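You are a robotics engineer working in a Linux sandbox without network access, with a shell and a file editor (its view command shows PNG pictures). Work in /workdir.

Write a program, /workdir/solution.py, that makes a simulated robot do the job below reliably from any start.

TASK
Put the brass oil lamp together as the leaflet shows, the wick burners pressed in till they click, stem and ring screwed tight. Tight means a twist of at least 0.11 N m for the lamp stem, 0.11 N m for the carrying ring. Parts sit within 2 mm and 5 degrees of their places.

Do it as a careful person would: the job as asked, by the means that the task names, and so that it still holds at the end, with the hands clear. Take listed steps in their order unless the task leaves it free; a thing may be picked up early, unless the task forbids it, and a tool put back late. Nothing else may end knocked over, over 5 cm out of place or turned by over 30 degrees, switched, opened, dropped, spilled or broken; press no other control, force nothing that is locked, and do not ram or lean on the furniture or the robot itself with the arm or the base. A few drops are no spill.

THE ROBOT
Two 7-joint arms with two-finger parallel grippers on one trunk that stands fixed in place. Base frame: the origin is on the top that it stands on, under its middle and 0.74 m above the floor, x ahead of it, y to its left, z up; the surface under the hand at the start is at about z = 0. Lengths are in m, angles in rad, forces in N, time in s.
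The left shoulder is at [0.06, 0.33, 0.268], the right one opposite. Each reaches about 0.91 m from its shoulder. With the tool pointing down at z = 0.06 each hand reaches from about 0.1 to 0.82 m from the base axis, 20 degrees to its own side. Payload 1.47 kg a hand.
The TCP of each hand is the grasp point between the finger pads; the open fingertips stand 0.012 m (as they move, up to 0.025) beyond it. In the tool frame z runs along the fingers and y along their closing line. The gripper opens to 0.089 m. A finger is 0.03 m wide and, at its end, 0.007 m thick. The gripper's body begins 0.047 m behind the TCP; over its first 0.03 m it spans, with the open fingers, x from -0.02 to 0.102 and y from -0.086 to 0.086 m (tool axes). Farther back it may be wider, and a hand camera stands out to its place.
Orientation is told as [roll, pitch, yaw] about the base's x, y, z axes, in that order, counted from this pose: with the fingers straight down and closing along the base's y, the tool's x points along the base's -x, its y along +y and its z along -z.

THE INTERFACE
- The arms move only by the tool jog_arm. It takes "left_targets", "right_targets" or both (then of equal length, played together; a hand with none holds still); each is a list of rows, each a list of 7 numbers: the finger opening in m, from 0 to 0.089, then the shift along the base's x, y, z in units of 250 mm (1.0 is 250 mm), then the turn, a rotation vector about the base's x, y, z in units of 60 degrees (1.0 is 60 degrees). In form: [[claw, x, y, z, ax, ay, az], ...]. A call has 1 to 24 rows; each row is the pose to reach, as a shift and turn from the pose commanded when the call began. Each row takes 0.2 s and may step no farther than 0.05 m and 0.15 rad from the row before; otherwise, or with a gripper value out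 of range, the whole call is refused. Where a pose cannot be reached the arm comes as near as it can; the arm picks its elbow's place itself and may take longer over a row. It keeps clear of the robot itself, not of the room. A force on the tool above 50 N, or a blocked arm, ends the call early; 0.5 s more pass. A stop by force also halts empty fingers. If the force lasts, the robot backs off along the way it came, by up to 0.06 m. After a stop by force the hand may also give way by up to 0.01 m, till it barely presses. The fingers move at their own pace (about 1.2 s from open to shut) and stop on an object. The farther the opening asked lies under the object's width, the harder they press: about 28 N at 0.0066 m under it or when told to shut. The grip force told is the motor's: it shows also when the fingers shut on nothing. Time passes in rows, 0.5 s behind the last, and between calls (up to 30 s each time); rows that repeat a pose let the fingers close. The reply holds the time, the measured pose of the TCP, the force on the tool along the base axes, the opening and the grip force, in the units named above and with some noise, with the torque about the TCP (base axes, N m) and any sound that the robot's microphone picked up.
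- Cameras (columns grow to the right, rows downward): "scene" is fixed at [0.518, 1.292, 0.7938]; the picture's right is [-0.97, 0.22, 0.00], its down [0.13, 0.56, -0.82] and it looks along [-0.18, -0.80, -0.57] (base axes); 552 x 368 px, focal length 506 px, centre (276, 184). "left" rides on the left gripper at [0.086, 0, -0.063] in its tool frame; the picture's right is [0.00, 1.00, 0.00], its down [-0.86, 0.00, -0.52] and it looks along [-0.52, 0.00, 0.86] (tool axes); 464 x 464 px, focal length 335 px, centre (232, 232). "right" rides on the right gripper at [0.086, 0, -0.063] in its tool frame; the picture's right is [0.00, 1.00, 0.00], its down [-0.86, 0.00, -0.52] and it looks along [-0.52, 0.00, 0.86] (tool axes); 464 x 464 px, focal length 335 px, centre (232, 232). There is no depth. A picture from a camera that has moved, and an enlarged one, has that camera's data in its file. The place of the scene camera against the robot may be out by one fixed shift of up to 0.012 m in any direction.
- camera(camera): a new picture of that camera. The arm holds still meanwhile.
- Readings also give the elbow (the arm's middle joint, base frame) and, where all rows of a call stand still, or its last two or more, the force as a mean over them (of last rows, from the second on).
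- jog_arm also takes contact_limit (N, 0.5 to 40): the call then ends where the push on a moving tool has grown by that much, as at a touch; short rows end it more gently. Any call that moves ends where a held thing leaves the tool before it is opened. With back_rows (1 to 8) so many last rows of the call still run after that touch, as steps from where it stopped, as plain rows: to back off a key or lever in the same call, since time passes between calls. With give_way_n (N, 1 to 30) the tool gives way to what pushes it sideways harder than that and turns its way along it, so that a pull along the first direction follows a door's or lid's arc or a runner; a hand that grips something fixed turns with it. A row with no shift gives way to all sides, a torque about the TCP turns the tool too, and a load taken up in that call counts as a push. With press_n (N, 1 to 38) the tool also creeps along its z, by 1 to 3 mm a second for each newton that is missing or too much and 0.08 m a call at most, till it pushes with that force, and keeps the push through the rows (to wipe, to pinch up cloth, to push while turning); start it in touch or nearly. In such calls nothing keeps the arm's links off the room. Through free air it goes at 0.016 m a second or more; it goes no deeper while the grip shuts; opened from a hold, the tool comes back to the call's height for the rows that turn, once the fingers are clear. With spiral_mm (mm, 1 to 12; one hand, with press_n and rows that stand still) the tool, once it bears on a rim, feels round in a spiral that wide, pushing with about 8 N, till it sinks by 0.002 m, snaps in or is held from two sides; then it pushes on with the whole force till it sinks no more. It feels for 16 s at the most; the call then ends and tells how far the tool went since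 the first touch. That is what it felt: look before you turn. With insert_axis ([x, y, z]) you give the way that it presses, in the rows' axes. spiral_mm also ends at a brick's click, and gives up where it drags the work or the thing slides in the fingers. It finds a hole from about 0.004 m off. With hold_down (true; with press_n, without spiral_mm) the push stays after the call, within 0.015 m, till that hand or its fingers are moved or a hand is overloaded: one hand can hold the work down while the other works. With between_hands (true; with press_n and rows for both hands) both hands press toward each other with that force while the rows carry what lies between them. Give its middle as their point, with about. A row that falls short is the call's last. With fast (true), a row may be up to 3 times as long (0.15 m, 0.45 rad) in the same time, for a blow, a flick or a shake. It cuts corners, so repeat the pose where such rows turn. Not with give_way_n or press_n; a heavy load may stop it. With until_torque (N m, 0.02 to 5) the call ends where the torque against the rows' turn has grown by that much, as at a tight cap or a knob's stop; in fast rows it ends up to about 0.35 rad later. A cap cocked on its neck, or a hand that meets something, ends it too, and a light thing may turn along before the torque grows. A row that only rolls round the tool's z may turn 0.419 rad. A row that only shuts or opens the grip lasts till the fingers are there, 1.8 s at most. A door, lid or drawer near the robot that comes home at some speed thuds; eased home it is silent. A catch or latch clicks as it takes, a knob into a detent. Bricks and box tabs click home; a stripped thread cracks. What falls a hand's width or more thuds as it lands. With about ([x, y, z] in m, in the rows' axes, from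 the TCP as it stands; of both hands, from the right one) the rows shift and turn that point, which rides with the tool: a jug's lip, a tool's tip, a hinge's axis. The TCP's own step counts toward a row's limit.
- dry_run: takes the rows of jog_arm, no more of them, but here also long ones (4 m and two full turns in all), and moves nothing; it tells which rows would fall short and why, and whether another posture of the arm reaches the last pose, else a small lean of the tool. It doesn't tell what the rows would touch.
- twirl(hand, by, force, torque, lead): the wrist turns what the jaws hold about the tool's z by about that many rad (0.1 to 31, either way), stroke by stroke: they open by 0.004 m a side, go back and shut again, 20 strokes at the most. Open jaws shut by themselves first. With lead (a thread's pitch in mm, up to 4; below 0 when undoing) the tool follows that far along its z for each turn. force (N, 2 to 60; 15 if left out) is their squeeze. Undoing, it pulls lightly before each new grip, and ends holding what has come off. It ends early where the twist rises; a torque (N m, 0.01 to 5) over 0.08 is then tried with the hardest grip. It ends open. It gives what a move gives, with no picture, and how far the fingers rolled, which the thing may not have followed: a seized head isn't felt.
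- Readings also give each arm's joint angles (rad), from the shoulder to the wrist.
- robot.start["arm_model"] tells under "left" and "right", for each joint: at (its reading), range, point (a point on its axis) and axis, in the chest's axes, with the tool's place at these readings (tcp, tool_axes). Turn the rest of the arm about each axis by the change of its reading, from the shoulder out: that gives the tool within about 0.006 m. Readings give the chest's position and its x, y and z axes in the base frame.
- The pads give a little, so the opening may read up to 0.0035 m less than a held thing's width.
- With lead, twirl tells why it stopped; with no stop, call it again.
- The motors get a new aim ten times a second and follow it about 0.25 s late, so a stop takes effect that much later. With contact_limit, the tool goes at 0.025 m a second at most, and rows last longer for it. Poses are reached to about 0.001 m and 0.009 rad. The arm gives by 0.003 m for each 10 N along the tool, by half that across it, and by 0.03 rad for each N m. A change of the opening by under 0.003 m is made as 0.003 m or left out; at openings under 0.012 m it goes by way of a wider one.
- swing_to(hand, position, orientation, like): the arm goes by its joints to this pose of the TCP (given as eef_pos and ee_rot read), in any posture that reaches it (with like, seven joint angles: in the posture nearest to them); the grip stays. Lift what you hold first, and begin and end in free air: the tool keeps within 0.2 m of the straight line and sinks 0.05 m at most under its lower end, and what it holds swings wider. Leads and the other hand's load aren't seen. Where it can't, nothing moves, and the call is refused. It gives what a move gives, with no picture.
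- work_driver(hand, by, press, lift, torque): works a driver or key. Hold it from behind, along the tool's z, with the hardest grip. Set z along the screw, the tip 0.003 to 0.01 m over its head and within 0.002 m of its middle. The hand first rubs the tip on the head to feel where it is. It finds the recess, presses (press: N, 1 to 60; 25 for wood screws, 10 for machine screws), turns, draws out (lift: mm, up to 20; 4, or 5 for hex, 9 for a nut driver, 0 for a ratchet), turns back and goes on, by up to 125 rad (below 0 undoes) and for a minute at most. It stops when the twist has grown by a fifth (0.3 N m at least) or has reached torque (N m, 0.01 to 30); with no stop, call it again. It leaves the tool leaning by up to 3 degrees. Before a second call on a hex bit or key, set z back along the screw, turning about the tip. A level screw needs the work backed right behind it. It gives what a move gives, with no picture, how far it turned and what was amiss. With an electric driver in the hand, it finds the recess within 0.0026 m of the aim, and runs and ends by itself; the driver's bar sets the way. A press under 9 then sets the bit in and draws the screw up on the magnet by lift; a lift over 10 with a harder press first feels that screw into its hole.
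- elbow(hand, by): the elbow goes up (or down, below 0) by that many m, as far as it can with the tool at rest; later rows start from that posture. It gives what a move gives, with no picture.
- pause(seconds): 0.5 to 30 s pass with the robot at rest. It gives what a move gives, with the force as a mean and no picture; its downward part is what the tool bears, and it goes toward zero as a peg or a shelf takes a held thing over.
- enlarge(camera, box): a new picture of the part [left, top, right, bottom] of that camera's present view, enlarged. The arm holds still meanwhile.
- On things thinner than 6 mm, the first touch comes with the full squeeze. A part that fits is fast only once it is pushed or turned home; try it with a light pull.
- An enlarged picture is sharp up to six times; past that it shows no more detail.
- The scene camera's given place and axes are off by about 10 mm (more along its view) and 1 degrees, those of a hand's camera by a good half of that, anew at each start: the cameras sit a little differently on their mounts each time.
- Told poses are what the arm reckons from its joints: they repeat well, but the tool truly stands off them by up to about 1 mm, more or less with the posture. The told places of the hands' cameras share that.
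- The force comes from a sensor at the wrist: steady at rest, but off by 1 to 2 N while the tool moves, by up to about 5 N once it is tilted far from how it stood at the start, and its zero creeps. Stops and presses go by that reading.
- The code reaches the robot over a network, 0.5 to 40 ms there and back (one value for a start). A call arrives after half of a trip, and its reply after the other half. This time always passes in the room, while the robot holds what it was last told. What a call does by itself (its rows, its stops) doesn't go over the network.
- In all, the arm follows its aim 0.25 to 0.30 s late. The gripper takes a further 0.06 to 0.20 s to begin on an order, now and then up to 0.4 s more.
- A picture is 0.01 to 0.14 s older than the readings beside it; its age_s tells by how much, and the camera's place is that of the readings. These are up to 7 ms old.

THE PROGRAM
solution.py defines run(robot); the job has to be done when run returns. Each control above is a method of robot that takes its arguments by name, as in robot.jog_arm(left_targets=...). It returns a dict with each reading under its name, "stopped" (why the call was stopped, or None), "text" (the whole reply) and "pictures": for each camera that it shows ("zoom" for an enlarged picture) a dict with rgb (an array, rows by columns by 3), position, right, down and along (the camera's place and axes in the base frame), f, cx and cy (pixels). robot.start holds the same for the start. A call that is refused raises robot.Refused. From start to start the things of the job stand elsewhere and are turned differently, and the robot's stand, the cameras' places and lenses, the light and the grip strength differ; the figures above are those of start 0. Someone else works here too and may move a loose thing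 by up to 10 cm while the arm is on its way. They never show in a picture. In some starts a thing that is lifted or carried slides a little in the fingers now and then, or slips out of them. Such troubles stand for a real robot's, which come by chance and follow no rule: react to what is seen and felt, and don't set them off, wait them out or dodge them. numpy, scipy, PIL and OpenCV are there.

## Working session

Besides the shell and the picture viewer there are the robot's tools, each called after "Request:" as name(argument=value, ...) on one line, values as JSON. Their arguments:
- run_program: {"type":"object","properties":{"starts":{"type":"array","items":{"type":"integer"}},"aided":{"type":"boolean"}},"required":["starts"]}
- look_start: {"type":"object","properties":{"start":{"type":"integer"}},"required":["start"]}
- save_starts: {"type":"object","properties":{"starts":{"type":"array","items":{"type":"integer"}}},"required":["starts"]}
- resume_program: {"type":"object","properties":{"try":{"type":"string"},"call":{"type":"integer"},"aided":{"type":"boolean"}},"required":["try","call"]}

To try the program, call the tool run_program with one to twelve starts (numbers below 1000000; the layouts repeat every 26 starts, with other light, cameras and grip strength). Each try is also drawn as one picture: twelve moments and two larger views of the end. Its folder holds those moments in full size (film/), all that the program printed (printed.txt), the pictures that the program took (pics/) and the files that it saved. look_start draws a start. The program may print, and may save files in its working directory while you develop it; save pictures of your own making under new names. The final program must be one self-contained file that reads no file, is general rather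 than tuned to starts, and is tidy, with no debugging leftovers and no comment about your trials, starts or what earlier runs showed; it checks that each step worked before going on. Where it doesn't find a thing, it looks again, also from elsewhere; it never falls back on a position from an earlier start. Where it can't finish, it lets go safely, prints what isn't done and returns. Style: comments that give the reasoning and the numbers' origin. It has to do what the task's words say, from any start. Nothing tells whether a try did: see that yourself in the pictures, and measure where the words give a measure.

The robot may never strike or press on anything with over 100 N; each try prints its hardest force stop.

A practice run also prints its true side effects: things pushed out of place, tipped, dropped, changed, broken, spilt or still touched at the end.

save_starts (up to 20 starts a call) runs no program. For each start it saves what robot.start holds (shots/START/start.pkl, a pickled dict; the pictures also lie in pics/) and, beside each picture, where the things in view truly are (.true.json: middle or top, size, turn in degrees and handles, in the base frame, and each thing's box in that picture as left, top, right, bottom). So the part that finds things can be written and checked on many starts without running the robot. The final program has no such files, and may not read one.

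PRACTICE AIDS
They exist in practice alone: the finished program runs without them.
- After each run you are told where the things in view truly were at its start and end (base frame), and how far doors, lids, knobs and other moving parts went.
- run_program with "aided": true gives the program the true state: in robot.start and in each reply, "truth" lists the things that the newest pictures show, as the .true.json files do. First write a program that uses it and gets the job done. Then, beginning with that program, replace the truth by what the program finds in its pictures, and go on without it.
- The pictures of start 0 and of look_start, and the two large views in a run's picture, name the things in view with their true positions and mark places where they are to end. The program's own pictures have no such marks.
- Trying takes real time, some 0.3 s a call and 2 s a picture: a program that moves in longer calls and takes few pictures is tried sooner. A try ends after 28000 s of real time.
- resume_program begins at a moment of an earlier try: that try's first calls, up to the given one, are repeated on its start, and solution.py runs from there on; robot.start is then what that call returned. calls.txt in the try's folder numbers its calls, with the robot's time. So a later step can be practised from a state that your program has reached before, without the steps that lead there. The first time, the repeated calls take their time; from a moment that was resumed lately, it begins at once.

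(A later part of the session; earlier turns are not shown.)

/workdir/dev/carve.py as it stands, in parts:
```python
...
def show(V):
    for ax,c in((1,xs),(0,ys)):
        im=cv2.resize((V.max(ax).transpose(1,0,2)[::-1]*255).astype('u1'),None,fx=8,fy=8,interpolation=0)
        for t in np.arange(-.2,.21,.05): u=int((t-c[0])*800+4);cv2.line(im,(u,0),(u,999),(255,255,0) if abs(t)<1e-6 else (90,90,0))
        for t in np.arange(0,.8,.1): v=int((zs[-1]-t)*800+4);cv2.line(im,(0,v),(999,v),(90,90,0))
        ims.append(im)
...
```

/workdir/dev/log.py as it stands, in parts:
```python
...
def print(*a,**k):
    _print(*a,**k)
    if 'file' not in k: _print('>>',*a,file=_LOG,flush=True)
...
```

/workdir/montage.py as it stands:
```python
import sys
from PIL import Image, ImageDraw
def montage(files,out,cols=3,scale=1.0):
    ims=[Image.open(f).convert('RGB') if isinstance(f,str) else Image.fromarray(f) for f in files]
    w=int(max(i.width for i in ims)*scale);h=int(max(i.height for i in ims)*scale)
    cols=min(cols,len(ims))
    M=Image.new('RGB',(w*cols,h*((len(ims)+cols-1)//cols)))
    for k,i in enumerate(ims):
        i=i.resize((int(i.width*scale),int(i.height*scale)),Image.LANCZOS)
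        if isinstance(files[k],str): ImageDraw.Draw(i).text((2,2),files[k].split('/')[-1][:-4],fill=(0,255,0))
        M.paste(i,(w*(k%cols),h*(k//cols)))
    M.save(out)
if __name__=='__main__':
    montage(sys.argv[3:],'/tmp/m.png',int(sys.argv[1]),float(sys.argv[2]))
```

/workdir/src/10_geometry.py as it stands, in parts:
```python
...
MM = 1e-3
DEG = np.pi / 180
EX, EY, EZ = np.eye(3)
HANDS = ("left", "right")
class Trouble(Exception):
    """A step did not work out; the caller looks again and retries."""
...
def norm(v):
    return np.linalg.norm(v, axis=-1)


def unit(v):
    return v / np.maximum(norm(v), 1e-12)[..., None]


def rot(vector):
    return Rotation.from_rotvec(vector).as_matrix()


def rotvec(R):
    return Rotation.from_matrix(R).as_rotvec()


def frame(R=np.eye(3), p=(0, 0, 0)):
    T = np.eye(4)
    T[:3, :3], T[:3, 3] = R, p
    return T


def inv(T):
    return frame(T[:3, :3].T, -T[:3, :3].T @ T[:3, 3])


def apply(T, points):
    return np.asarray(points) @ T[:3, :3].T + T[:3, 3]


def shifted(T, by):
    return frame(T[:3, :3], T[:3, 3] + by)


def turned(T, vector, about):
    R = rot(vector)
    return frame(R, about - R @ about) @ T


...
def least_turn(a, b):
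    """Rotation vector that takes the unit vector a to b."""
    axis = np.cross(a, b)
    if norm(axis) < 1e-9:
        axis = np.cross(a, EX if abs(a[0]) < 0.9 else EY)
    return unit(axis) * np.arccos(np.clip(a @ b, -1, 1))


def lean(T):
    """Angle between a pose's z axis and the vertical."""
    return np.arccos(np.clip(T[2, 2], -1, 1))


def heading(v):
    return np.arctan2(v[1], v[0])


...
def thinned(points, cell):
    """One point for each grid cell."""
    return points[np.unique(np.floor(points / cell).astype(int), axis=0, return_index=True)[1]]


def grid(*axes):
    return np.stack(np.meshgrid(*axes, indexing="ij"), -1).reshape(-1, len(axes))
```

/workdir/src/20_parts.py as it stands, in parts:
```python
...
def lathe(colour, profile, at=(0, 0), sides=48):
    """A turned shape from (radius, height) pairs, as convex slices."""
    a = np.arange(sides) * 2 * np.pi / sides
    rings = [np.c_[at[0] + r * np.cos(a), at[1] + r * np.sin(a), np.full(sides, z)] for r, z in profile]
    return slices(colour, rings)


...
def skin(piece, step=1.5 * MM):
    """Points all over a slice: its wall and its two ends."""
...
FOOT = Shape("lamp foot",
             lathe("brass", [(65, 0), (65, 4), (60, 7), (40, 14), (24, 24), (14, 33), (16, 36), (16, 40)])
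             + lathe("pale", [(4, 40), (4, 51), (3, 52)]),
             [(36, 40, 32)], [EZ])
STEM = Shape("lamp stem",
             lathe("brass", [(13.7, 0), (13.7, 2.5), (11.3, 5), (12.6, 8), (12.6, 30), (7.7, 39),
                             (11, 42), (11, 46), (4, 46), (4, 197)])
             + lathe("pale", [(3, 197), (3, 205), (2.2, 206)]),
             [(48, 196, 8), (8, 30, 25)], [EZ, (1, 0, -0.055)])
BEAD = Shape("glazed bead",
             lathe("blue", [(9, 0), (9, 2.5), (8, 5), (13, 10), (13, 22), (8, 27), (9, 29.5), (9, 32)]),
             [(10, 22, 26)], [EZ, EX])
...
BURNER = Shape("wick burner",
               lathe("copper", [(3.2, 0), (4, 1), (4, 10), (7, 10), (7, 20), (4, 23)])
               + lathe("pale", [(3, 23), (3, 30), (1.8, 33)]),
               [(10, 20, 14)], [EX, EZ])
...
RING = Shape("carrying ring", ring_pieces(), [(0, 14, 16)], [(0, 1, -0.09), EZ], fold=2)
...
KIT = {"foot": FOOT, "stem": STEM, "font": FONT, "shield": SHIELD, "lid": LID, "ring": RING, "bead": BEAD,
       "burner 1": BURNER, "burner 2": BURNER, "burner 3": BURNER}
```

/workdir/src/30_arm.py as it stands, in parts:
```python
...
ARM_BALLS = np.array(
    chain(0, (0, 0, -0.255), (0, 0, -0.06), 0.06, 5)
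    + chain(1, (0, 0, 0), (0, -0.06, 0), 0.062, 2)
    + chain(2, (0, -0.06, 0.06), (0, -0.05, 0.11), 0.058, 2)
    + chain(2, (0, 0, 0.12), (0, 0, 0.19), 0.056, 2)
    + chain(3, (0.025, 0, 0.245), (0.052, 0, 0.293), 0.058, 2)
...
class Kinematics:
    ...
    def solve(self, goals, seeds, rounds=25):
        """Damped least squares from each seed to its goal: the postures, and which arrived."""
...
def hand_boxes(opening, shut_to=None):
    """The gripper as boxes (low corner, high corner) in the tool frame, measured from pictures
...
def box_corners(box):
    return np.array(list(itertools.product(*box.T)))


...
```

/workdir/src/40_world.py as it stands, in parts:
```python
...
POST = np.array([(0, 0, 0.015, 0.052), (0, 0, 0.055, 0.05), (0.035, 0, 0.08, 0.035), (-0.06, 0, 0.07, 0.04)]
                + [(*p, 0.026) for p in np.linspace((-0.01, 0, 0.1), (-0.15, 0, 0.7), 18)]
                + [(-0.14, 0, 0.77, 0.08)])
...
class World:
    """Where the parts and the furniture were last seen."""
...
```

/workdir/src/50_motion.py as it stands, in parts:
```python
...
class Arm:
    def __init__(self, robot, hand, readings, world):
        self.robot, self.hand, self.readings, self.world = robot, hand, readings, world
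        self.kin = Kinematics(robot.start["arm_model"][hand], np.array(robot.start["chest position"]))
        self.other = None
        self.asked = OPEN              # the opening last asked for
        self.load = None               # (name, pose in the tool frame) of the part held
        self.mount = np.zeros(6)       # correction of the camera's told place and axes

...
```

View /tmp/m.png

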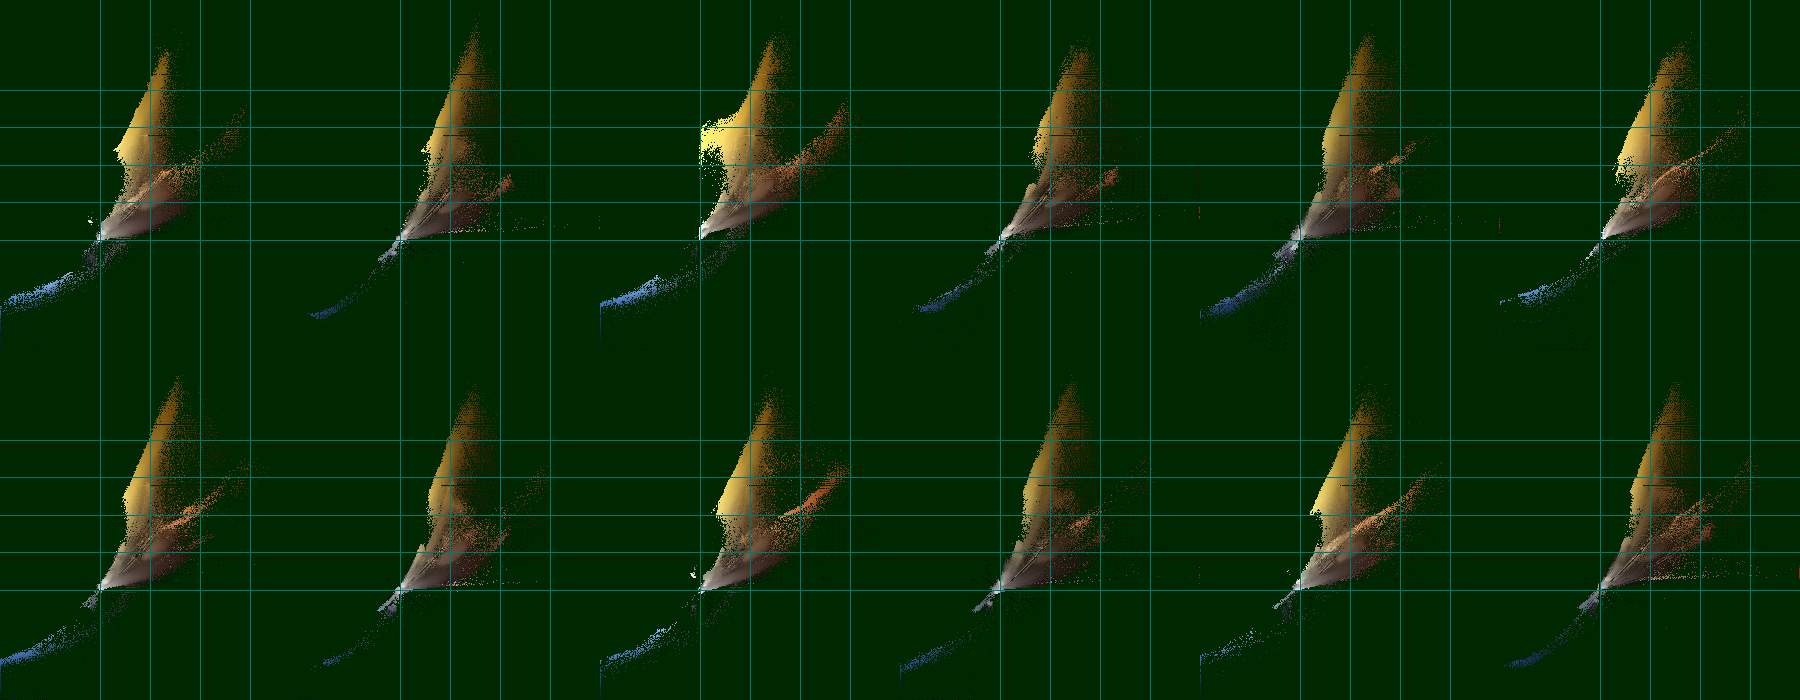

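```bash
cd /workdir; cat > src/60_picture.py <<'E'
# ---------------------------------------------------------------- pictures

def ramp(x, low, high):
    return np.clip((x - low) / (high - low), 0, 1)


def chroma(rgb):
    """Log ratios red to green and green to blue, which do not depend on the exposure."""
    logs = np.log(rgb + 12.0)      # the offset keeps the grain of dark places small
    return logs[..., 0] - logs[..., 1], logs[..., 1] - logs[..., 2]


def sample(image, uv, outside=0):
    flat = np.clip(uv, -5, 5000).astype(np.float32).reshape(-1, 2)
    padded = np.vstack([flat, np.zeros((-len(flat) % 1000, 2), np.float32)]).reshape(-1, 1000, 2)
    values = cv2.remap(image, padded, None, cv2.INTER_LINEAR, borderValue=outside)
    return values.reshape(-1, *image.shape[2:])[:len(flat)].reshape(uv.shape[:-1] + image.shape[2:])


def fill_hull(canvas, uv, value):
    hull = cv2.convexHull(np.clip(uv, -2e4, 2e4).astype(np.float32))
    cv2.fillConvexPoly(canvas, np.round(hull * 16).astype(np.int32), value, shift=4)


class Picture:
    """One picture of a hand camera, with a 0..1 map for each material."""

    def __init__(self, data, arm):
        self.rgb = cv2.GaussianBlur(np.asarray(data["rgb"], np.float32), (0, 0), 0.7)
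        self.f, self.centre = data["f"], np.array([data["cx"], data["cy"]]) - 0.5
        self.told = frame(rot(rotvec(np.c_[data["right"], data["down"], data["along"]])), data["position"])
        self.arm, self.tool = arm, arm.pose
        self.cover = np.full(self.rgb.shape[:2], 9, np.float32)     # depth of what blocks the view
        for ball in np.vstack([POST, arm.body()[:len(ARM_BALLS)], arm.other.body()]):
            self.block(ball[:3] + 0.9 * ball[3] * unit(grid(*[(-1, -0.3, 0.3, 1)] * 3)))
        for box in hand_boxes(arm.width + 0.001)[:8]:
            self.block(apply(self.tool, box_corners(box)), 0.01)
        self.classify()

    def classify(self):
        """Thresholds lie between the clusters in (red/green, green/blue): table (0.19, 0.12),
        boards (0.33, 0.27), brass (0.25, above 0.5), copper (above 0.5, alike), bead (below 0)."""
        rgb = self.rgb * self.arm.white
        red, yellow = chroma(rgb)
        wood = (red > 0.11) & (red < 0.45) & (yellow < red + 0.02) & (self.cover > 5)
        shade = np.median(rgb[..., 1][wood]) + 5 if wood.mean() > 0.02 else 85
        r, g, b = np.moveaxis(rgb / min(shade, 100), -1, 0)
        brass = ramp(yellow - red, 0.08, 0.26) * ramp(yellow, 0.3, 0.48)
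        glare = ramp(r, 2.1, 2.45)       # polished copper mirrors the lamps
        copper = np.maximum(ramp(red, 0.44, 0.56), ramp(r - g, 0.55, 0.8)) * (1 - brass)
        pale = ramp(b, 1.1, 1.5) * ramp(-red, -0.15, -0.09) * ramp(red, -0.12, -0.05)
        self.maps = {"brass": brass, "copper": np.maximum(copper, glare * (1 - brass)), "pale": pale,
                     "blue": ramp(-red, 0.02, 0.2),
                     "board": ramp(yellow, 0.15, 0.24) * ramp(red, 0.2, 0.27) * ramp(g, 0.75, 0.95),
                     "wood": ramp(red, 0.08, 0.14) * ramp(red - yellow, -0.06, 0)}
        self.maps = {name: m.astype(np.float32) for name, m in self.maps.items()}

    @property
    def camera(self):
        return self.told @ frame(rot(self.arm.mount[3:]), self.arm.mount[:3])

    def project(self, points):
        local = apply(inv(self.camera), points)
        depth = local[..., 2]
        return self.centre + self.f * local[..., :2] / np.maximum(depth, 0.004)[..., None], depth

    def block(self, corners, depth=None):
        """Notes a convex body that hides what lies behind it."""
        uv, depths = self.project(corners)
        if depths.max() > 0.02:
            mask = np.zeros(self.cover.shape, np.uint8)
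            fill_hull(mask, uv[depths > 0.004], 1)
            np.minimum(self.cover, depth or depths.mean(), out=self.cover, where=mask > 0)

    def sees(self, points):
        uv, depth = self.project(points)
        return (depth > 0.03) & (sample(self.cover, np.round(uv)) > depth)

    def shows(self, material, points):
        return sample(self.maps[material], self.project(points)[0])

    def project_pieces(self, pieces, T):
        cuts = np.cumsum([len(points) for _, points in pieces])[:-1]
        world = apply(T, np.vstack([points for _, points in pieces]))
        return np.split(self.project(world)[0], cuts), np.split(world, cuts)

    def outline(self, pieces, T):
        """Points on the model's outline: place in space, outward normal in the picture, colour."""
        uvs, worlds = self.project_pieces(pieces, T)
        low = np.maximum(np.min([uv.min(0) for uv in uvs], 0), 0) - 3
        span = (np.minimum(np.max([uv.max(0) for uv in uvs], 0), self.cover.shape[::-1]) + 3 - low).max()
        scale = 400 / max(span, 10)
        canvas = np.zeros((400, 400), np.uint8)
        points, normals, colours, at = [], [], [], []
        for (colour, _), uv, world in zip(pieces, uvs, worlds):
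            uv = (uv - low) * scale
            fill_hull(canvas, uv, 255)
            ring = cv2.convexHull(uv.astype(np.float32), returnPoints=False)[:, 0]
            ring = np.r_[ring, ring[0]]
            sides = np.diff(uv[ring], axis=0)
            along = np.r_[0, np.cumsum(norm(sides))]
            where = np.interp(np.arange(2, along[-1], max(6, scale, along[-1] / 400)), along, np.arange(len(ring)))
            side, share = where.astype(int), (where % 1)[:, None]
            at.append(uv[ring[side]] + share * sides[side])
            points.append(world[ring[side]] + share * (world[ring[side + 1]] - world[ring[side]]))
            normals.append(unit(sides[side][:, ::-1] * [1, -1]))
            colours += [colour] * len(side)
        points, normals = np.vstack(points), np.vstack(normals)
        at = (self.project(points)[0] - low) * scale
        keep = (sample(canvas, at + 2.5 * normals, 255) == 0) & self.sees(points)
        return points[keep], normals[keep], np.array(colours)[keep]

    def edges(self, pieces, T, reach):
        """Looks across the outline, within reach, for the place where each colour ends.
        Gives the points, their outward directions in space, the offsets (m) and how plain each is."""
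        points, normals, colours = self.outline(pieces, T)
        if not len(points):
            return points, points, np.zeros(0), np.zeros(0)
        uv, depth = self.project(points)
        span = max(reach * self.f / np.median(depth), 2.0)
        step = max(span / 14, 0.7)
        n = int(span / step) + 5
        offsets = np.arange(-n, n + 1) * step
        lines = uv[:, None] + offsets[:, None] * normals[:, None]
        inside = np.zeros(lines.shape[:2])
        for colour in set(colours):
            inside[colours == colour] = sample(self.maps[colour], lines[colours == colour])
        fall = ndimage.correlate1d(inside, np.array([1, 1, 1, 1, 0, -1, -1, -1, -1]) / 4, axis=1).clip(0)
        slope = norm(np.gradient(sample(self.rgb, lines), axis=1))
        free = ndimage.minimum_filter1d(sample(self.cover, np.round(lines)), 5, axis=1) > 0
        merit = fall * np.sqrt(slope) * free * np.exp(-0.7 * (offsets / span) ** 2)
        k, rows = merit[:, 4:-4].argmax(1) + 4, np.arange(len(uv))
        plain = ramp((fall * free)[rows, k], 0.15, 0.5)
        k += slope[rows[:, None], k[:, None] + [-1, 0, 1]].argmax(1) - 1
        a, b, c = (slope[rows, k + i] for i in (-1, 0, 1))
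        pixels = offsets[k] + step * np.clip(0.5 * (a - c) / np.minimum(a - 2 * b + c, -1e-6), -0.6, 0.6)
        local = np.c_[normals, -((uv - self.centre) * normals).sum(1) / self.f]
        return points, local @ self.camera[:3, :3].T, pixels * depth / self.f, plain


# ---------------------------------------------------------------- fitting models to pictures

def freedom(shift, turn, axes=np.eye(3)):
    """Stiffness that holds a fit to its first guess: spreads in mm and degrees along the axes."""
    spread = np.r_[np.broadcast_to(shift, 3) * MM, np.broadcast_to(turn, 3) * DEG]
    both = np.kron(np.eye(2), axes)
    return both @ np.diag(spread ** -2.0) @ both.T


ON_TABLE = freedom((20, 20, 0.05), (0.02, 0.02, 20))
ANYHOW = freedom(10, 15)
MOUNT_PRIOR = freedom(6, 0.6)       # as the robot's data sheet gives it
ARM_ERROR = 0.4 * MM                # spread of the tool's true place about the told one


class Fit:
    """A model whose pose is being fitted.  quality is the share of its outline that lies on edges."""

    def __init__(self, pieces, pose, stiffness):
        self.pieces, self.pose, self.stiffness = pieces, pose, stiffness
        self.pivot = np.vstack([points for _, points in pieces]).mean(0)
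        self.moved, self.quality, self.qualities = np.zeros(6), 0.0, {}


def refine(fits, pictures, reaches=(4, 3, 2, 1.2, 0.8, 0.6), calibrate=False):
    """Gauss-Newton on all outlines in all pictures.  Each picture may shift by the arm's error;
    with calibrate, the mounts of the two cameras are unknowns too."""
    mounts = 6 * len(fits)
    size = mounts + 12 + 3 * len(pictures)
    slips = np.zeros((len(pictures), 3))
    arms = {p.arm.hand: p.arm for p in pictures}
    for reach in np.array(reaches) * MM:
        H, g = np.zeros((size, size)), np.zeros(size)

        def prior(at, stiffness, value):
            H[at:at + len(value), at:at + len(value)] += stiffness
            g[at:at + len(value)] -= stiffness @ value

        for i, hand in enumerate(HANDS):
            if calibrate and hand in arms:
                prior(mounts + 6 * i, MOUNT_PRIOR, arms[hand].mount)
            else:
                prior(mounts + 6 * i, 1e16 * np.eye(6), np.zeros(6))
        for j, slip in enumerate(slips):
            prior(mounts + 12 + 3 * j, np.eye(3) / ARM_ERROR ** 2, slip)
        for i, fit in enumerate(fits):
            prior(6 * i, fit.stiffness, fit.moved)
            pivot = apply(fit.pose, fit.pivot)
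            fit.qualities, counts = {}, []
            for j, picture in enumerate(pictures):
                if not picture.sees(apply(fit.pose, np.vstack([p[::12] for _, p in fit.pieces]))).any():
                    continue
                points, out, offset, plain = picture.edges(fit.pieces, shifted(fit.pose, slips[j]), reach)
                if len(points) < 12:
                    continue
                C = picture.camera
                pixel = norm(pivot - C[:3, 3]) / picture.f
                fit.qualities[picture] = np.mean((plain > 0.3) & (np.abs(offset) < max(0.6 * MM, pixel)))
                counts.append(len(points))
                J = np.c_[out, np.cross(points - pivot, out),
                          -out @ C[:3, :3], -np.cross(points - C[:3, 3], out) @ C[:3, :3], out]
                # Neighbouring points err alike, so a picture counts as 40 of them at most.
                weight = (plain / (1 + (offset / max(reach / 2.5, 0.7 * pixel)) ** 2) ** 2
                          * min(1, 40 / len(points)) / max(0.12 * MM, 0.3 * pixel) ** 2)
                m, s = mounts + 6 * HANDS.index(picture.arm.hand), mounts + 12 + 3 * j
                at = np.r_[6 * i:6 * i + 6, m:m + 6, s:s + 3]
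                H[np.ix_(at, at)] += J.T @ (J * weight[:, None])
                g[at] += J.T @ (weight * offset)
            fit.quality = np.average(list(fit.qualities.values()), weights=counts) if counts else 0.0
        step = np.linalg.solve(H, g)
        for i, fit in enumerate(fits):
            d = step[6 * i:6 * i + 6]
            fit.pose = shifted(turned(fit.pose, d[3:], apply(fit.pose, fit.pivot)), d[:3])
            fit.moved = fit.moved + d
        for i, hand in enumerate(HANDS):
            if calibrate and hand in arms:
                arms[hand].mount = arms[hand].mount + step[mounts + 6 * i:mounts + 6 * i + 6]
        slips += step[mounts + 12:].reshape(-1, 3)
    return fits[0]


def resting_poses(shape, rests):
    """The ways the part may lie, each with its middle over the origin and its lowest point at z = 0."""
    for up in rests:
        upright = abs(up[2]) > 0.999
        for yaw in np.arange(0, 360 / (shape.fold or 360) if upright else 360, 15) * DEG:
            R = rot(EZ * yaw) @ rot(least_turn(up, EZ))
            yield frame(R, np.r_[-(R @ shape.middle)[:2], -(shape.corners @ R[2]).min()])


def match(shape, pictures, spot, radius, others, rests=None):
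    """Coarse search round a spot on the table: slides the silhouette of each resting pose over the
    colour maps.  What the other parts explain doesn't count.  Gives (score, pose), best first."""
    spot = np.r_[spot[:2], 0]
    cell = np.clip(shape.reach / 22, 1 * MM, 2.2 * MM)
    steps = np.arange(-radius, radius + 1e-9, cell)
    places = spot + grid(steps, steps, (0, 0.008, 0.016))        # on the table or up on a board
    half = int((shape.reach + 0.007) / cell)
    extent = half + int((1.4 * radius + 0.02 + (shape is STEM) * 0.1) / cell)
    colours = sorted({colour for colour, _ in shape.pieces})
    crops = []
    for picture in pictures:
        centre, depth = picture.project(spot + 0.02 * EZ)
        scale = depth / picture.f / cell
        uv = centre + grid(*[np.arange(-extent, extent + 1)] * 2)[:, ::-1].reshape(2 * extent + 1, -1, 2) / scale
        taken = np.zeros(uv.shape[:2], np.uint8)
        for pieces, T in others:
            for piece in picture.project_pieces(pieces, T)[0]:
                fill_hull(taken, (piece - centre) * scale + extent, 1)
        usable = (sample(picture.cover, np.round(uv)) > depth) & (taken == 0)
        maps = {c: sample(cv2.GaussianBlur(picture.maps[c], (0, 0), 0.5 / scale), uv) for c in colours}
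        own = np.max([m for c, m in maps.items() if c != "pale"], 0) * usable
        crops.append((picture, centre, scale, np.dstack([(1.5 * m - 0.5) * usable for m in maps.values()] + [-own])))
    found = []
    for T in resting_poses(shape, shape.rests if rests is None else rests):
        middle, score = apply(T, shape.middle), 0
        for picture, centre, scale, evidence in crops:
            origin = picture.project(spot + middle)[0]
            labels = np.zeros((2 * half + 1,) * 2, np.uint8)
            uvs, worlds = picture.project_pieces(shape.pieces, shifted(T, spot))
            for i in np.argsort([-norm(w.mean(0) - picture.told[:3, 3]) for w in worlds]):
                fill_hull(labels, (uvs[i] - origin) * scale + half, colours.index(shape.pieces[i][0]) + 1)
            band = (cv2.dilate(labels, np.ones((7, 7), np.uint8)) > 0) & (labels == 0)
            template = np.dstack([labels == i + 1 for i in range(len(colours))] + [band]).astype(np.float32)
            scores = cv2.matchTemplate(evidence, template, cv2.TM_CCORR) / max((labels > 0).sum(), 1)
            score = score + sample(scores, (picture.project(places + middle)[0] - centre) * scale + extent - half, -1)
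        found.append((score.max() / len(crops), shifted(T, places[score.argmax()])))
    return sorted(found, key=lambda f: -f[0])


E
sed -i 's/        self.mount = np.zeros(6)  .*/&\n        self.white = np.ones(3, np.float32)      # gains that take out the camera'"'"'s colour cast/' src/50_motion.py
sed -i '/points, normals, colours, at = /s/.*/        points, normals, colours = [], [], []/; /at.append(uv\[ring/d' src/60_picture.py
cat > dev/off.py <<'E'
import glob,pickle,sys,time,types
sys.path.insert(0,'/workdir')
from montage import montage
exec(''.join(open(f).read() for f in sorted(glob.glob('/workdir/src/*.py'))))
np.set_printoptions(precision=2,suppress=True,linewidth=200)
class FA:
    def __init__(s,h): s.hand=h;s.mount=np.zeros(6);s.white=np.ones(3,np.float32);s.other=types.SimpleNamespace(body=lambda:s._b[len(POST)+len(ARM_BALLS):])
    def body(s): return s._b[len(POST):]
def mkpic(p,arms):
    a=arms[p['hand']];a.pose=p['tool'];a.width=p['opening'];a._b=p['robot_balls'];T=p['told']
    return Picture(dict(rgb=p['rgb'],f=p['f'],cx=p['centre'][0]+.5,cy=p['centre'][1]+.5,right=T[:3,0],down=T[:3,1],along=T[:3,2],position=T[:3,3]),a)
def load(d):
    P,t,f=pickle.load(open(d+'/survey.pkl','rb'));arms={h:FA(h) for h in HANDS}
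    return [mkpic(p,arms) for p in P],t,[mkpic(p,arms) for p in f],arms
def overlay(p,pieces,T,size=300,pad=1.25):
    pts,n,c=p.outline(pieces,T)
    uv=p.project(apply(T,np.vstack([x for _,x in pieces])))[0].clip(0,464);m=(uv.max(0)+uv.min(0))/2;s=size/max((uv.max(0)-uv.min(0)).max()*pad,10)
    im=cv2.warpAffine(p.rgb,np.array([[s,0,size/2-m[0]*s],[0,s,size/2-m[1]*s]]),(size,size),flags=cv2.INTER_CUBIC).clip(0,255).astype('u1')
    for u in (p.project(pts)[0]-m)*s+size/2: cv2.circle(im,tuple(np.round(u*16).astype(int)),10,(0,255,0),-1,cv2.LINE_AA,4)
    return im
E
cat > dev/t1.py <<'E'
exec(open('dev/off.py').read())
ims=[]
for s in (8,9,19):
    P,T,F,arms=load(f'runs/008_start{s}');tr={t['name']:t for t in T}
    fits=[Fit(sh.pieces,frame(p=np.array(tr[sh.name]['centre'])-sh.middle),ON_TABLE) for sh in (FOOT,STEM,BEAD)]
    t0=time.time();refine(fits,P,(14,10,6,4,2,1.5,1,1),calibrate=True)
    print(s,time.time()-t0,[(f.quality.round(2),f.moved[:3]*1000) for f in fits],[a.mount*[1e3,1e3,1e3,57,57,57] for a in arms.values()])
    c=np.array(tr['lamp stem']['centre']);Rm=rot(EZ*(tr['lamp stem']['yaw']+90)*DEG)
    for z,y0 in((0.01,-0.035),(0.016,-0.525)):
        G=(grid(np.arange(0.1,-0.2,-.001),np.arange(y0+.15,y0-.1499,-.001),[0])@Rm.T+[c[0],c[1],z]).reshape(-1,300,3)
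        V=np.array([np.where(p.sees(G)[...,None],sample(p.rgb,p.project(G)[0]),np.nan) for p in P]);ims.append(np.nan_to_num(np.nanmedian(V,0)*1.5).clip(0,255).astype('u1'))
    l=tr['leaflet'];Rm=rot(EZ*(l['yaw']+90)*DEG);L=grid([0,1],[-.21,.21]);L=np.c_[-.0965+L[:,0]*.135,L[:,1],L[:,0]*.265]@Rm.T+[*l['centre'][:2],0]
    for p in sorted(P,key=lambda p:-p.sees(L).sum())[:2]:
        im=p.rgb.astype('u1');cv2.polylines(im,[p.project(L[[0,1,3,2]])[0].astype('i4')],True,(0,255,0));ims.append(cv2.resize(im,(300,300),interpolation=cv2.INTER_AREA))
    for p in F[1::2]:
        im=(p.rgb*1.6).clip(0,255).astype('u1')
        for b in hand_boxes(0.015)[[0,4]]: cv2.polylines(im,[cv2.convexHull(p.project(apply(p.tool,box_corners(b)))[0].astype('i4'))],True,(0,255,0))
        ims.append(im[80:380,80:380])
montage(ims,'/tmp/m.png',6)
E
python3 dev/t1.py 2>&1 | grep -v -i warn
```

```text
  V=np.array([np.where(p.sees(G)[...,None],sample(p.rgb,p.project(G)[0]),np.nan) for p in P]);ims.append(np.nan_to_num(np.nanmedian(V,0)*1.5).clip(0,255).astype('u1'))
8 1.705744743347168 [(np.float64(0.94), array([ 0.35, -0.24,  0.28])), (np.float64(0.81), array([-0.01, -0.85, -0.03])), (np.float64(0.81), array([ 0.74, -0.35, -0.25]))] [array([-3.01,  3.65,  6.14,  0.24,  0.14, -0.3 ]), array([ 3.25, -6.68,  0.2 ,  0.21, -0.21,  0.32])]
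9 1.2782230377197266 [(np.float64(1.0), array([-1.68, -0.32,  0.16])), (np.float64(0.73), array([-0.98, -0.82, -0.06])), (np.float64(0.7), array([-1.9 , -0.35, -0.1 ]))] [array([-1.75, -4.98, 11.36, -0.42,  0.69,  0.63]), array([-2.42, -8.67, -4.61, -0.86, -0.7 ,  1.08])]
19 1.0850400924682617 [(np.float64(0.97), array([-0.19,  0.68,  0.26])), (np.float64(0.79), array([-0.7 ,  0.27, -0.03])), (np.float64(0.83), array([-0.73, -0.13, -0.23]))] [array([-8.32,  0.96,  2.96,  0.28, -0.41,  0.44]), array([10.25, -4.  ,  7.54,  0.5 , -0.22,  0.66])]
```

View /tmp/m.png

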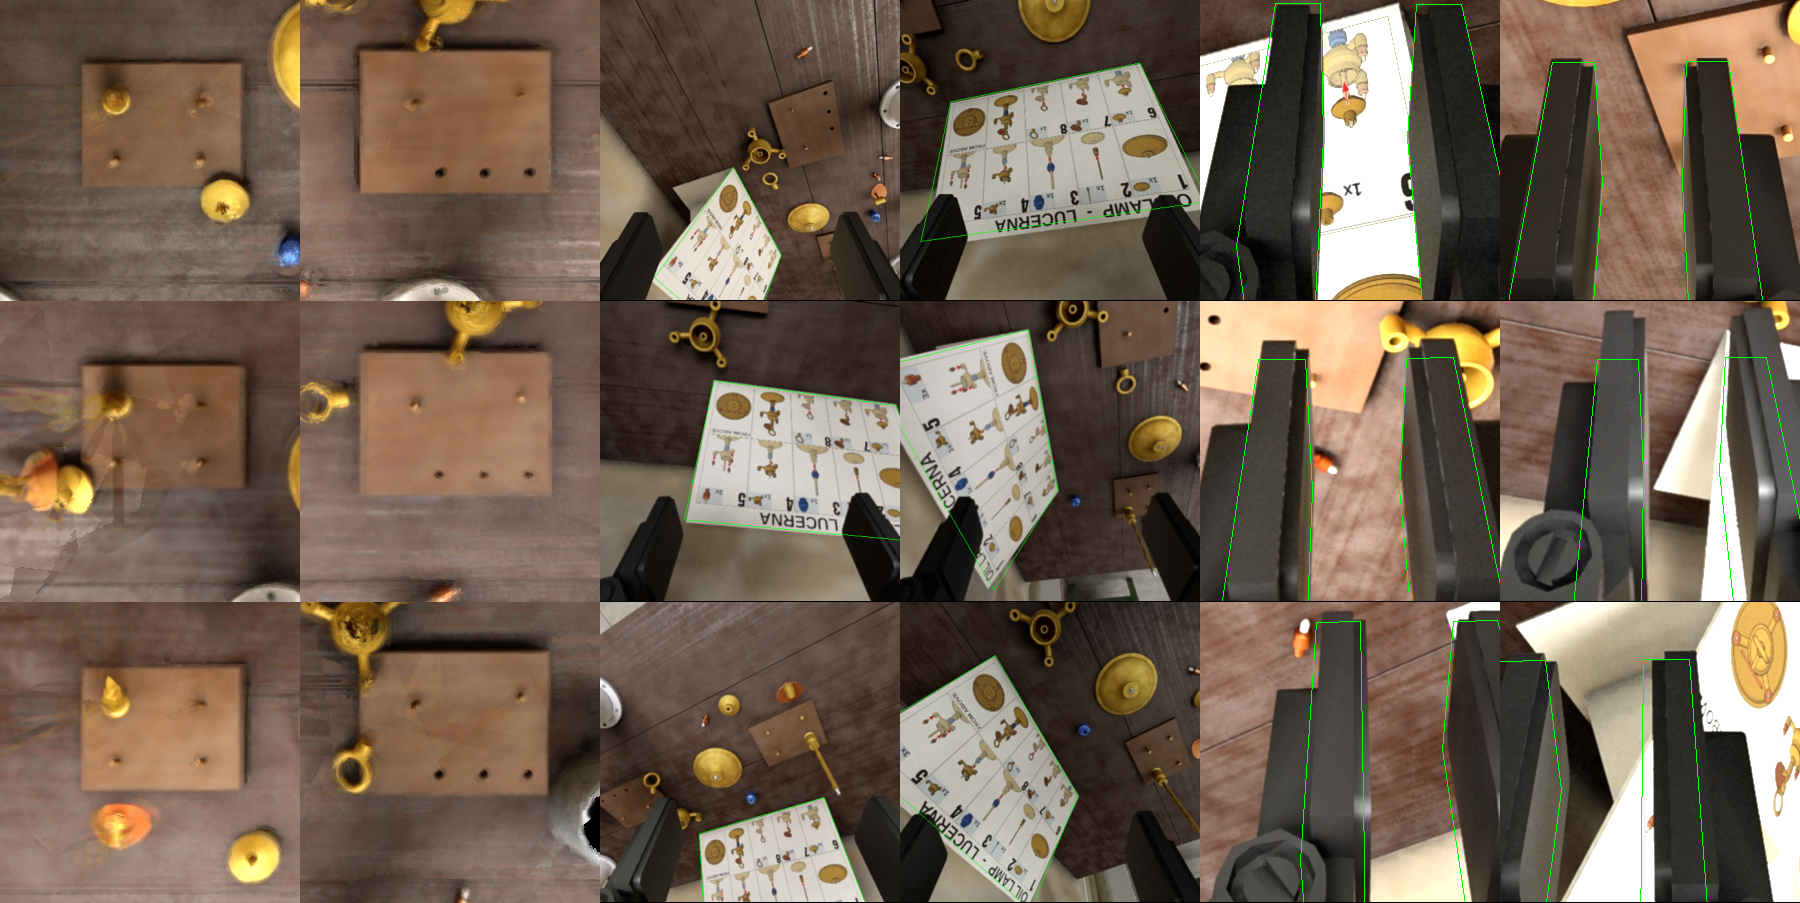

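```bash
cd /workdir; cat > src/70_finding.py <<'E'
# ---------------------------------------------------------------- finding things on the table

CELL = 4 * MM
PLAN_X, PLAN_Y = np.arange(-0.25, 0.95, CELL), np.arange(-0.85, 0.9, CELL)     # all that the arms reach
PLAN = grid(PLAN_X, PLAN_Y, [0]).reshape(len(PLAN_X), len(PLAN_Y), 3)

# The two peg boards: size, and pegs from the middle with x toward the wall.
BOARDS = [((0.123, 0.160, 0.010), [(0.024, -0.040), (-0.036, 0.047), (-0.036, -0.039), (0.024, 0.047)]),
          ((0.142, 0.190, 0.016), [(0.019, 0.040), (0.027, -0.066)])]
PEG = skin(lathe("board", [(3.8, 0), (3.8, 14)], sides=8)[0][1], 3 * MM)


def from_above(pictures, material, height):
    """A material's map at one height, averaged over the pictures, and how many saw each cell."""
    total, count = np.zeros((2,) + PLAN.shape[:2], np.float32)
    for picture in pictures:
        uv, depth = picture.project(PLAN + height * EZ)
        steep = picture.told[2, 3] - height > 0.35 * depth
        seen = steep & (depth > 0.03) & (sample(picture.cover, np.round(uv)) > depth)
        total += seen * sample(picture.maps[material], uv)
        count += seen
    return total / np.maximum(count, 1), count


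def on_plan(image, points):
    return sample(image, (points[..., 1::-1] - PLAN[0, 0, 1::-1]) / CELL)


def best_placement(layers, yaws):
    """The pose on the table at which the weighted points of each layer (map, points, weight) sum highest."""
    best = (-np.inf, None)
    half = int(max(norm(points).max() for _, points, _ in layers) / CELL) + 2
    for yaw in yaws:
        score = 0
        for image, points, weight in layers:
            kernel = np.zeros((2 * half + 1,) * 2, np.float32)
            cells = np.round(points @ rot(EZ * yaw).T / CELL).astype(int) + half
            np.add.at(kernel, (cells[:, 0], cells[:, 1]), weight / len(points))
            score = score + cv2.filter2D(image, -1, kernel, borderType=cv2.BORDER_CONSTANT)
        if score.max() > best[0]:
            best = (score.max(), frame(rot(EZ * yaw), PLAN.reshape(-1, 3)[score.argmax()]))
    return best


def leaflet_face(across, heights):
    """Points on the A3 leaflet, which leans back by 27 degrees from the middle of its lower edge."""
    points = grid([0], across, heights)
    return points + 0.51 * points[:, 2:] * EX


def find_leaflet(pictures, world):
    """A pale sheet 0.42 m wide, with the table showing before it and beside it."""
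    layers = []
    for height in (0.012, 0.08):
        pale, wood = (from_above(pictures, material, height)[0] for material in ("pale", "wood"))
        face = leaflet_face(np.linspace(-0.2, 0.2, 60), [height])
        layers += [(pale - wood, face, 1), (wood - pale, leaflet_face([-0.235, -0.22, 0.22, 0.235], [height]), 0.6)]
        if height < 0.05:
            layers.append((wood - pale, face - 0.02 * EX, 1))
    score, T = best_placement(layers, np.arange(0, 360, 3) * DEG)
    if score < 2:
        raise Trouble("the leaflet was not found")
    world.leaflet = T
    across = np.linspace(-0.215, 0.215, 50)
    stand = grid(np.linspace(0, 0.19, 20), across, [0.003])
    world.furniture = apply(T, np.vstack([leaflet_face(across, np.linspace(0, 0.27, 36)), stand]))
    world.wall = (T[:3, 0], apply(T, 0.2 * EX) @ T[:3, 0])


def hide_leaflet(picture, world):
    """Its drawings of the parts must not be taken for the parts."""
    if world.leaflet is not None:
        for y, z in grid(np.linspace(-0.215, 0.129, 5), (0, 0.09, 0.18)):
            patch = apply(world.leaflet, leaflet_face((y, y + 0.086), (z, z + 0.09)))
            picture.block(patch, max(picture.project(patch)[1].min() - 0.03, 0.02))


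def find_boards(pictures, world):
    facing = heading(world.leaflet[:3, 0])
    for size, pegs in BOARDS[::-1]:
        board = from_above(pictures, "board", size[2])[0]
        brass = from_above(pictures, "brass", size[2])[0]
        half = np.array(size[:2]) / 2
        patch = grid(*(np.arange(-h - 0.016, h + 0.016, CELL / 2) for h in half), [0])
        beyond = (np.abs(patch[:, :2]) - half).max(1)
        taken = np.zeros(board.shape, np.float32)
        for other, T in world.boards:
            taken += (np.abs(apply(inv(T), PLAN)[..., :2]) < np.array(other[:2]) / 2).all(-1)
        layers = [(board - brass - taken, patch[beyond < 0], 1), (board - brass, patch[beyond > 0], -1)]
        score, T = best_placement(layers, facing + np.arange(-90, 90, 2) * DEG)
        if score > 0.25:
            top = grid(*((-h, h) for h in half), [size[2]])
            T = refine([Fit([("board", top)], T, ON_TABLE)], pictures, (6, 4, 3)).pose
            world.boards.append((size, T))
            surface = grid(*(np.linspace(-h, h, int(h / 0.002)) for h in half), [size[2]])
            posts = [thinned(PEG, 2 * MM) + (x, y, size[2]) for x, y in pegs]
            world.furniture = np.vstack([world.furniture, apply(T, np.vstack([surface] + posts))])
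            if T[:3, 0] @ world.leaflet[:3, 0] > np.cos(15 * DEG):      # the boards lie square to the wall
                world.wall = (T[:3, 0], apply(world.leaflet, 0.21 * EX) @ T[:3, 0])


def support_height(world, point):
    return max([size[2] for size, T in world.boards
                if (np.abs(apply(inv(T), point)[:2]) < np.array(size[:2]) / 2).all()] + [0.0])


def table_top(pictures):
    """The convex patch of wood on which the robot stands."""
    wood = cv2.morphologyEx((from_above(pictures, "wood", 0)[0] > 0.6).astype(np.uint8), cv2.MORPH_OPEN, np.ones((7, 7)))
    labels = ndimage.label(wood)[0]
    top = np.zeros(wood.shape, np.uint8)
    fill_hull(top, np.argwhere(labels == np.bincount(labels[labels > 0]).argmax())[:, ::-1], 1)
    return top


def coloured_spots(pictures, shape, top):
    """Places on the table where the pictures agree on the part's main colour, strongest first."""
    colour = "copper" if shape is BURNER else "blue" if shape is BEAD else "brass"
    strength = 0
    for height in (0.007,) if shape is BURNER else (0.008, 0.02, 0.033):
        share, count = from_above(pictures, colour, height)
        strength = np.maximum(strength, cv2.GaussianBlur(share * count / (count + 0.5), (0, 0), 1.2) * top)
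    peaks = (strength == ndimage.maximum_filter(strength, 9)) & (strength > 0.12)
    spots = []
    for spot in PLAN[peaks][np.argsort(-strength[peaks])]:
        if all(norm(spot - s) > max(0.02, 0.5 * min(shape.reach, 0.07)) for s in spots):
            spots.append(spot)
    return spots


def telling_views(pictures, point, count):
    """The sharpest pictures of a point, from differing directions."""
    round_it = point + grid(*[(-0.025, 0, 0.025)] * 2, [0])
    merit = {p: p.sees(round_it).mean() ** 3 * p.f / norm(p.told[:3, 3] - point) for p in pictures if p.sees(point)}
    chosen = []
    while merit and len(chosen) < count:
        chosen.append(max(merit, key=merit.get))
        ray = unit(chosen[-1].told[:3, 3] - point)
        merit = {p: m * min(1, 0.3 + 1.5 * norm(unit(p.told[:3, 3] - point) - ray))
                 for p, m in merit.items() if p is not chosen[-1]}
    return chosen


def identify(shape, pictures, spots, radius, others, rests=None):
    """The best fit of the shape at any of the spots, or None."""
    guesses = []
    for spot in spots:
        views = telling_views(pictures, spot + 0.015 * EZ, 3)
        if views:
            guesses += [(score, T, spot) for score, T in match(shape, views, spot, radius, others, rests)[:4]]
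    fits = []
    for score, T, spot in sorted(guesses, key=lambda g: -g[0])[:5]:
        if score > 0.22:
            fit = refine([Fit(shape.pieces, T, ANYHOW)], telling_views(pictures, apply(T, shape.middle), 5),
                         (6, 5, 4, 3, 2, 1.5, 1, 0.8))
            fits.append((fit.quality + 0.5 * score, fit))
    return max(fits, key=lambda f: f[0])[1] if fits else None


def find_parts(pictures, names, world, top):
    """Adds to the world those of the named parts that the pictures show."""
    spots = {}
    for name in names:
        shape = KIT[name]
        kind = shape if shape in (FOOT, BEAD, BURNER) else RING
        if kind not in spots:
            spots[kind] = coloured_spots(pictures, kind, top)
        known = np.vstack([apply(T, KIT[n].sparse) for n, T in world.poses.items()] + [9 * EX])
        free = [s for s in spots[kind] if norm(known[:, :2] - s[:2]).min() > 0.006][:30 if shape is FOOT else 16]
        others = [(KIT[n].pieces, T) for n, T in world.poses.items()]
        for rests in (shape.rests[:1], shape.rests[1:]):         # the usual way of lying first
            fit = identify(shape, pictures, free, min(0.8 * shape.reach, 0.045), others, rests) if len(rests) else None
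            if fit and fit.quality > 0.6:
                world.poses[name] = fit.pose
                break


E
cat > dev/t2.py <<'E'
exec(open('dev/off.py').read())
_id=identify
def identify(*a):
    t0=time.time();f=_id(*a);print(f'[{a[0].name[-4:]} {len(a[2])} q{f.quality if f else 0:.2f} {time.time()-t0:.0f}s]',end='');return f
for d in sys.argv[1:]:
    P,T,F,arms=load(d);w=World();t0=time.time()
    find_leaflet(P,w)
    for p in P: hide_leaflet(p,w)
    l=[t for t in T if t['name']=='leaflet'][0]
    print(d,'leaflet',(apply(w.leaflet,EX*.0965)-l['centre'])[:2]*1e3,round(heading(w.leaflet[:3,0])/DEG-90-l['yaw'])%360,round(time.time()-t0))
    top=table_top(P)
    find_parts(P,['foot'],w,top)
    f=Fit(FOOT.pieces,frame(p=w.poses['foot'][:3,3]*[1,1,0]),ON_TABLE);refine([f],P,(14,10,6,4,2,1.5),True);w.poses['foot']=f.pose
    find_boards(P,w);print([(T[:2,3]*1e3,round(heading(T[:3,0])/DEG,1)) for s,T in w.boards],round(time.time()-t0))
    find_parts(P,list(KIT)[1:],w,top)
    fits={n:Fit(KIT[n].pieces,X,ON_TABLE if n=='foot' else ANYHOW) for n,X in w.poses.items()}
    refine(list(fits.values()),P,(4,3,2,1.5,1,1),True);print()
    for n,f in fits.items():
        sh=KIT[n];c=apply(f.pose,(sh.corners.max(0)+sh.corners.min(0))/2)
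        t=min([t for t in T if t['name']==sh.name],key=lambda t:norm(c-t['centre']))
        print(f"{n} q{f.quality:.2f} e{norm(c-t['centre'])*1e3:.1f} t{lean(f.pose)/DEG:.0f}/{t['tilt']}",end='; ')
    print(round(time.time()-t0),[a.mount*[1e3,1e3,1e3,57,57,57] for a in arms.values()])
    pickle.dump(({n:f.pose for n,f in fits.items()},{h:a.mount for h,a in arms.items()}),open(d+'/est.pkl','wb'))
E
export OMP_NUM_THREADS=1 OPENBLAS_NUM_THREADS=1; python3 dev/t2.py runs/008_start{0,3,8} > /tmp/a & python3 dev/t2.py runs/008_start{9,19,24} >/tmp/b; wait; cat /tmp/a /tmp/b
```

```text
runs/008_start0 leaflet [-4.01 -0.73] 0 7
[foot 20 q0.46 1s]runs/008_start9 leaflet [-6.63  2.95] 359 6
[foot 20 q0.44 1s]Traceback (most recent call last):
  File "/workdir/dev/t2.py", line 13, in <module>
    f=Fit(FOOT.pieces,frame(p=w.poses['foot'][:3,3]*[1,1,0]),ON_TABLE);refine([f],P,(14,10,6,4,2,1.5),True);w.poses['foot']=f.pose
                              ~~~~~~~^^^^^^^^
KeyError: 'foot'
Traceback (most recent call last):
  File "/workdir/dev/t2.py", line 13, in <module>
    f=Fit(FOOT.pieces,frame(p=w.poses['foot'][:3,3]*[1,1,0]),ON_TABLE);refine([f],P,(14,10,6,4,2,1.5),True);w.poses['foot']=f.pose
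                              ~~~~~~~^^^^^^^^
KeyError: 'foot'
```

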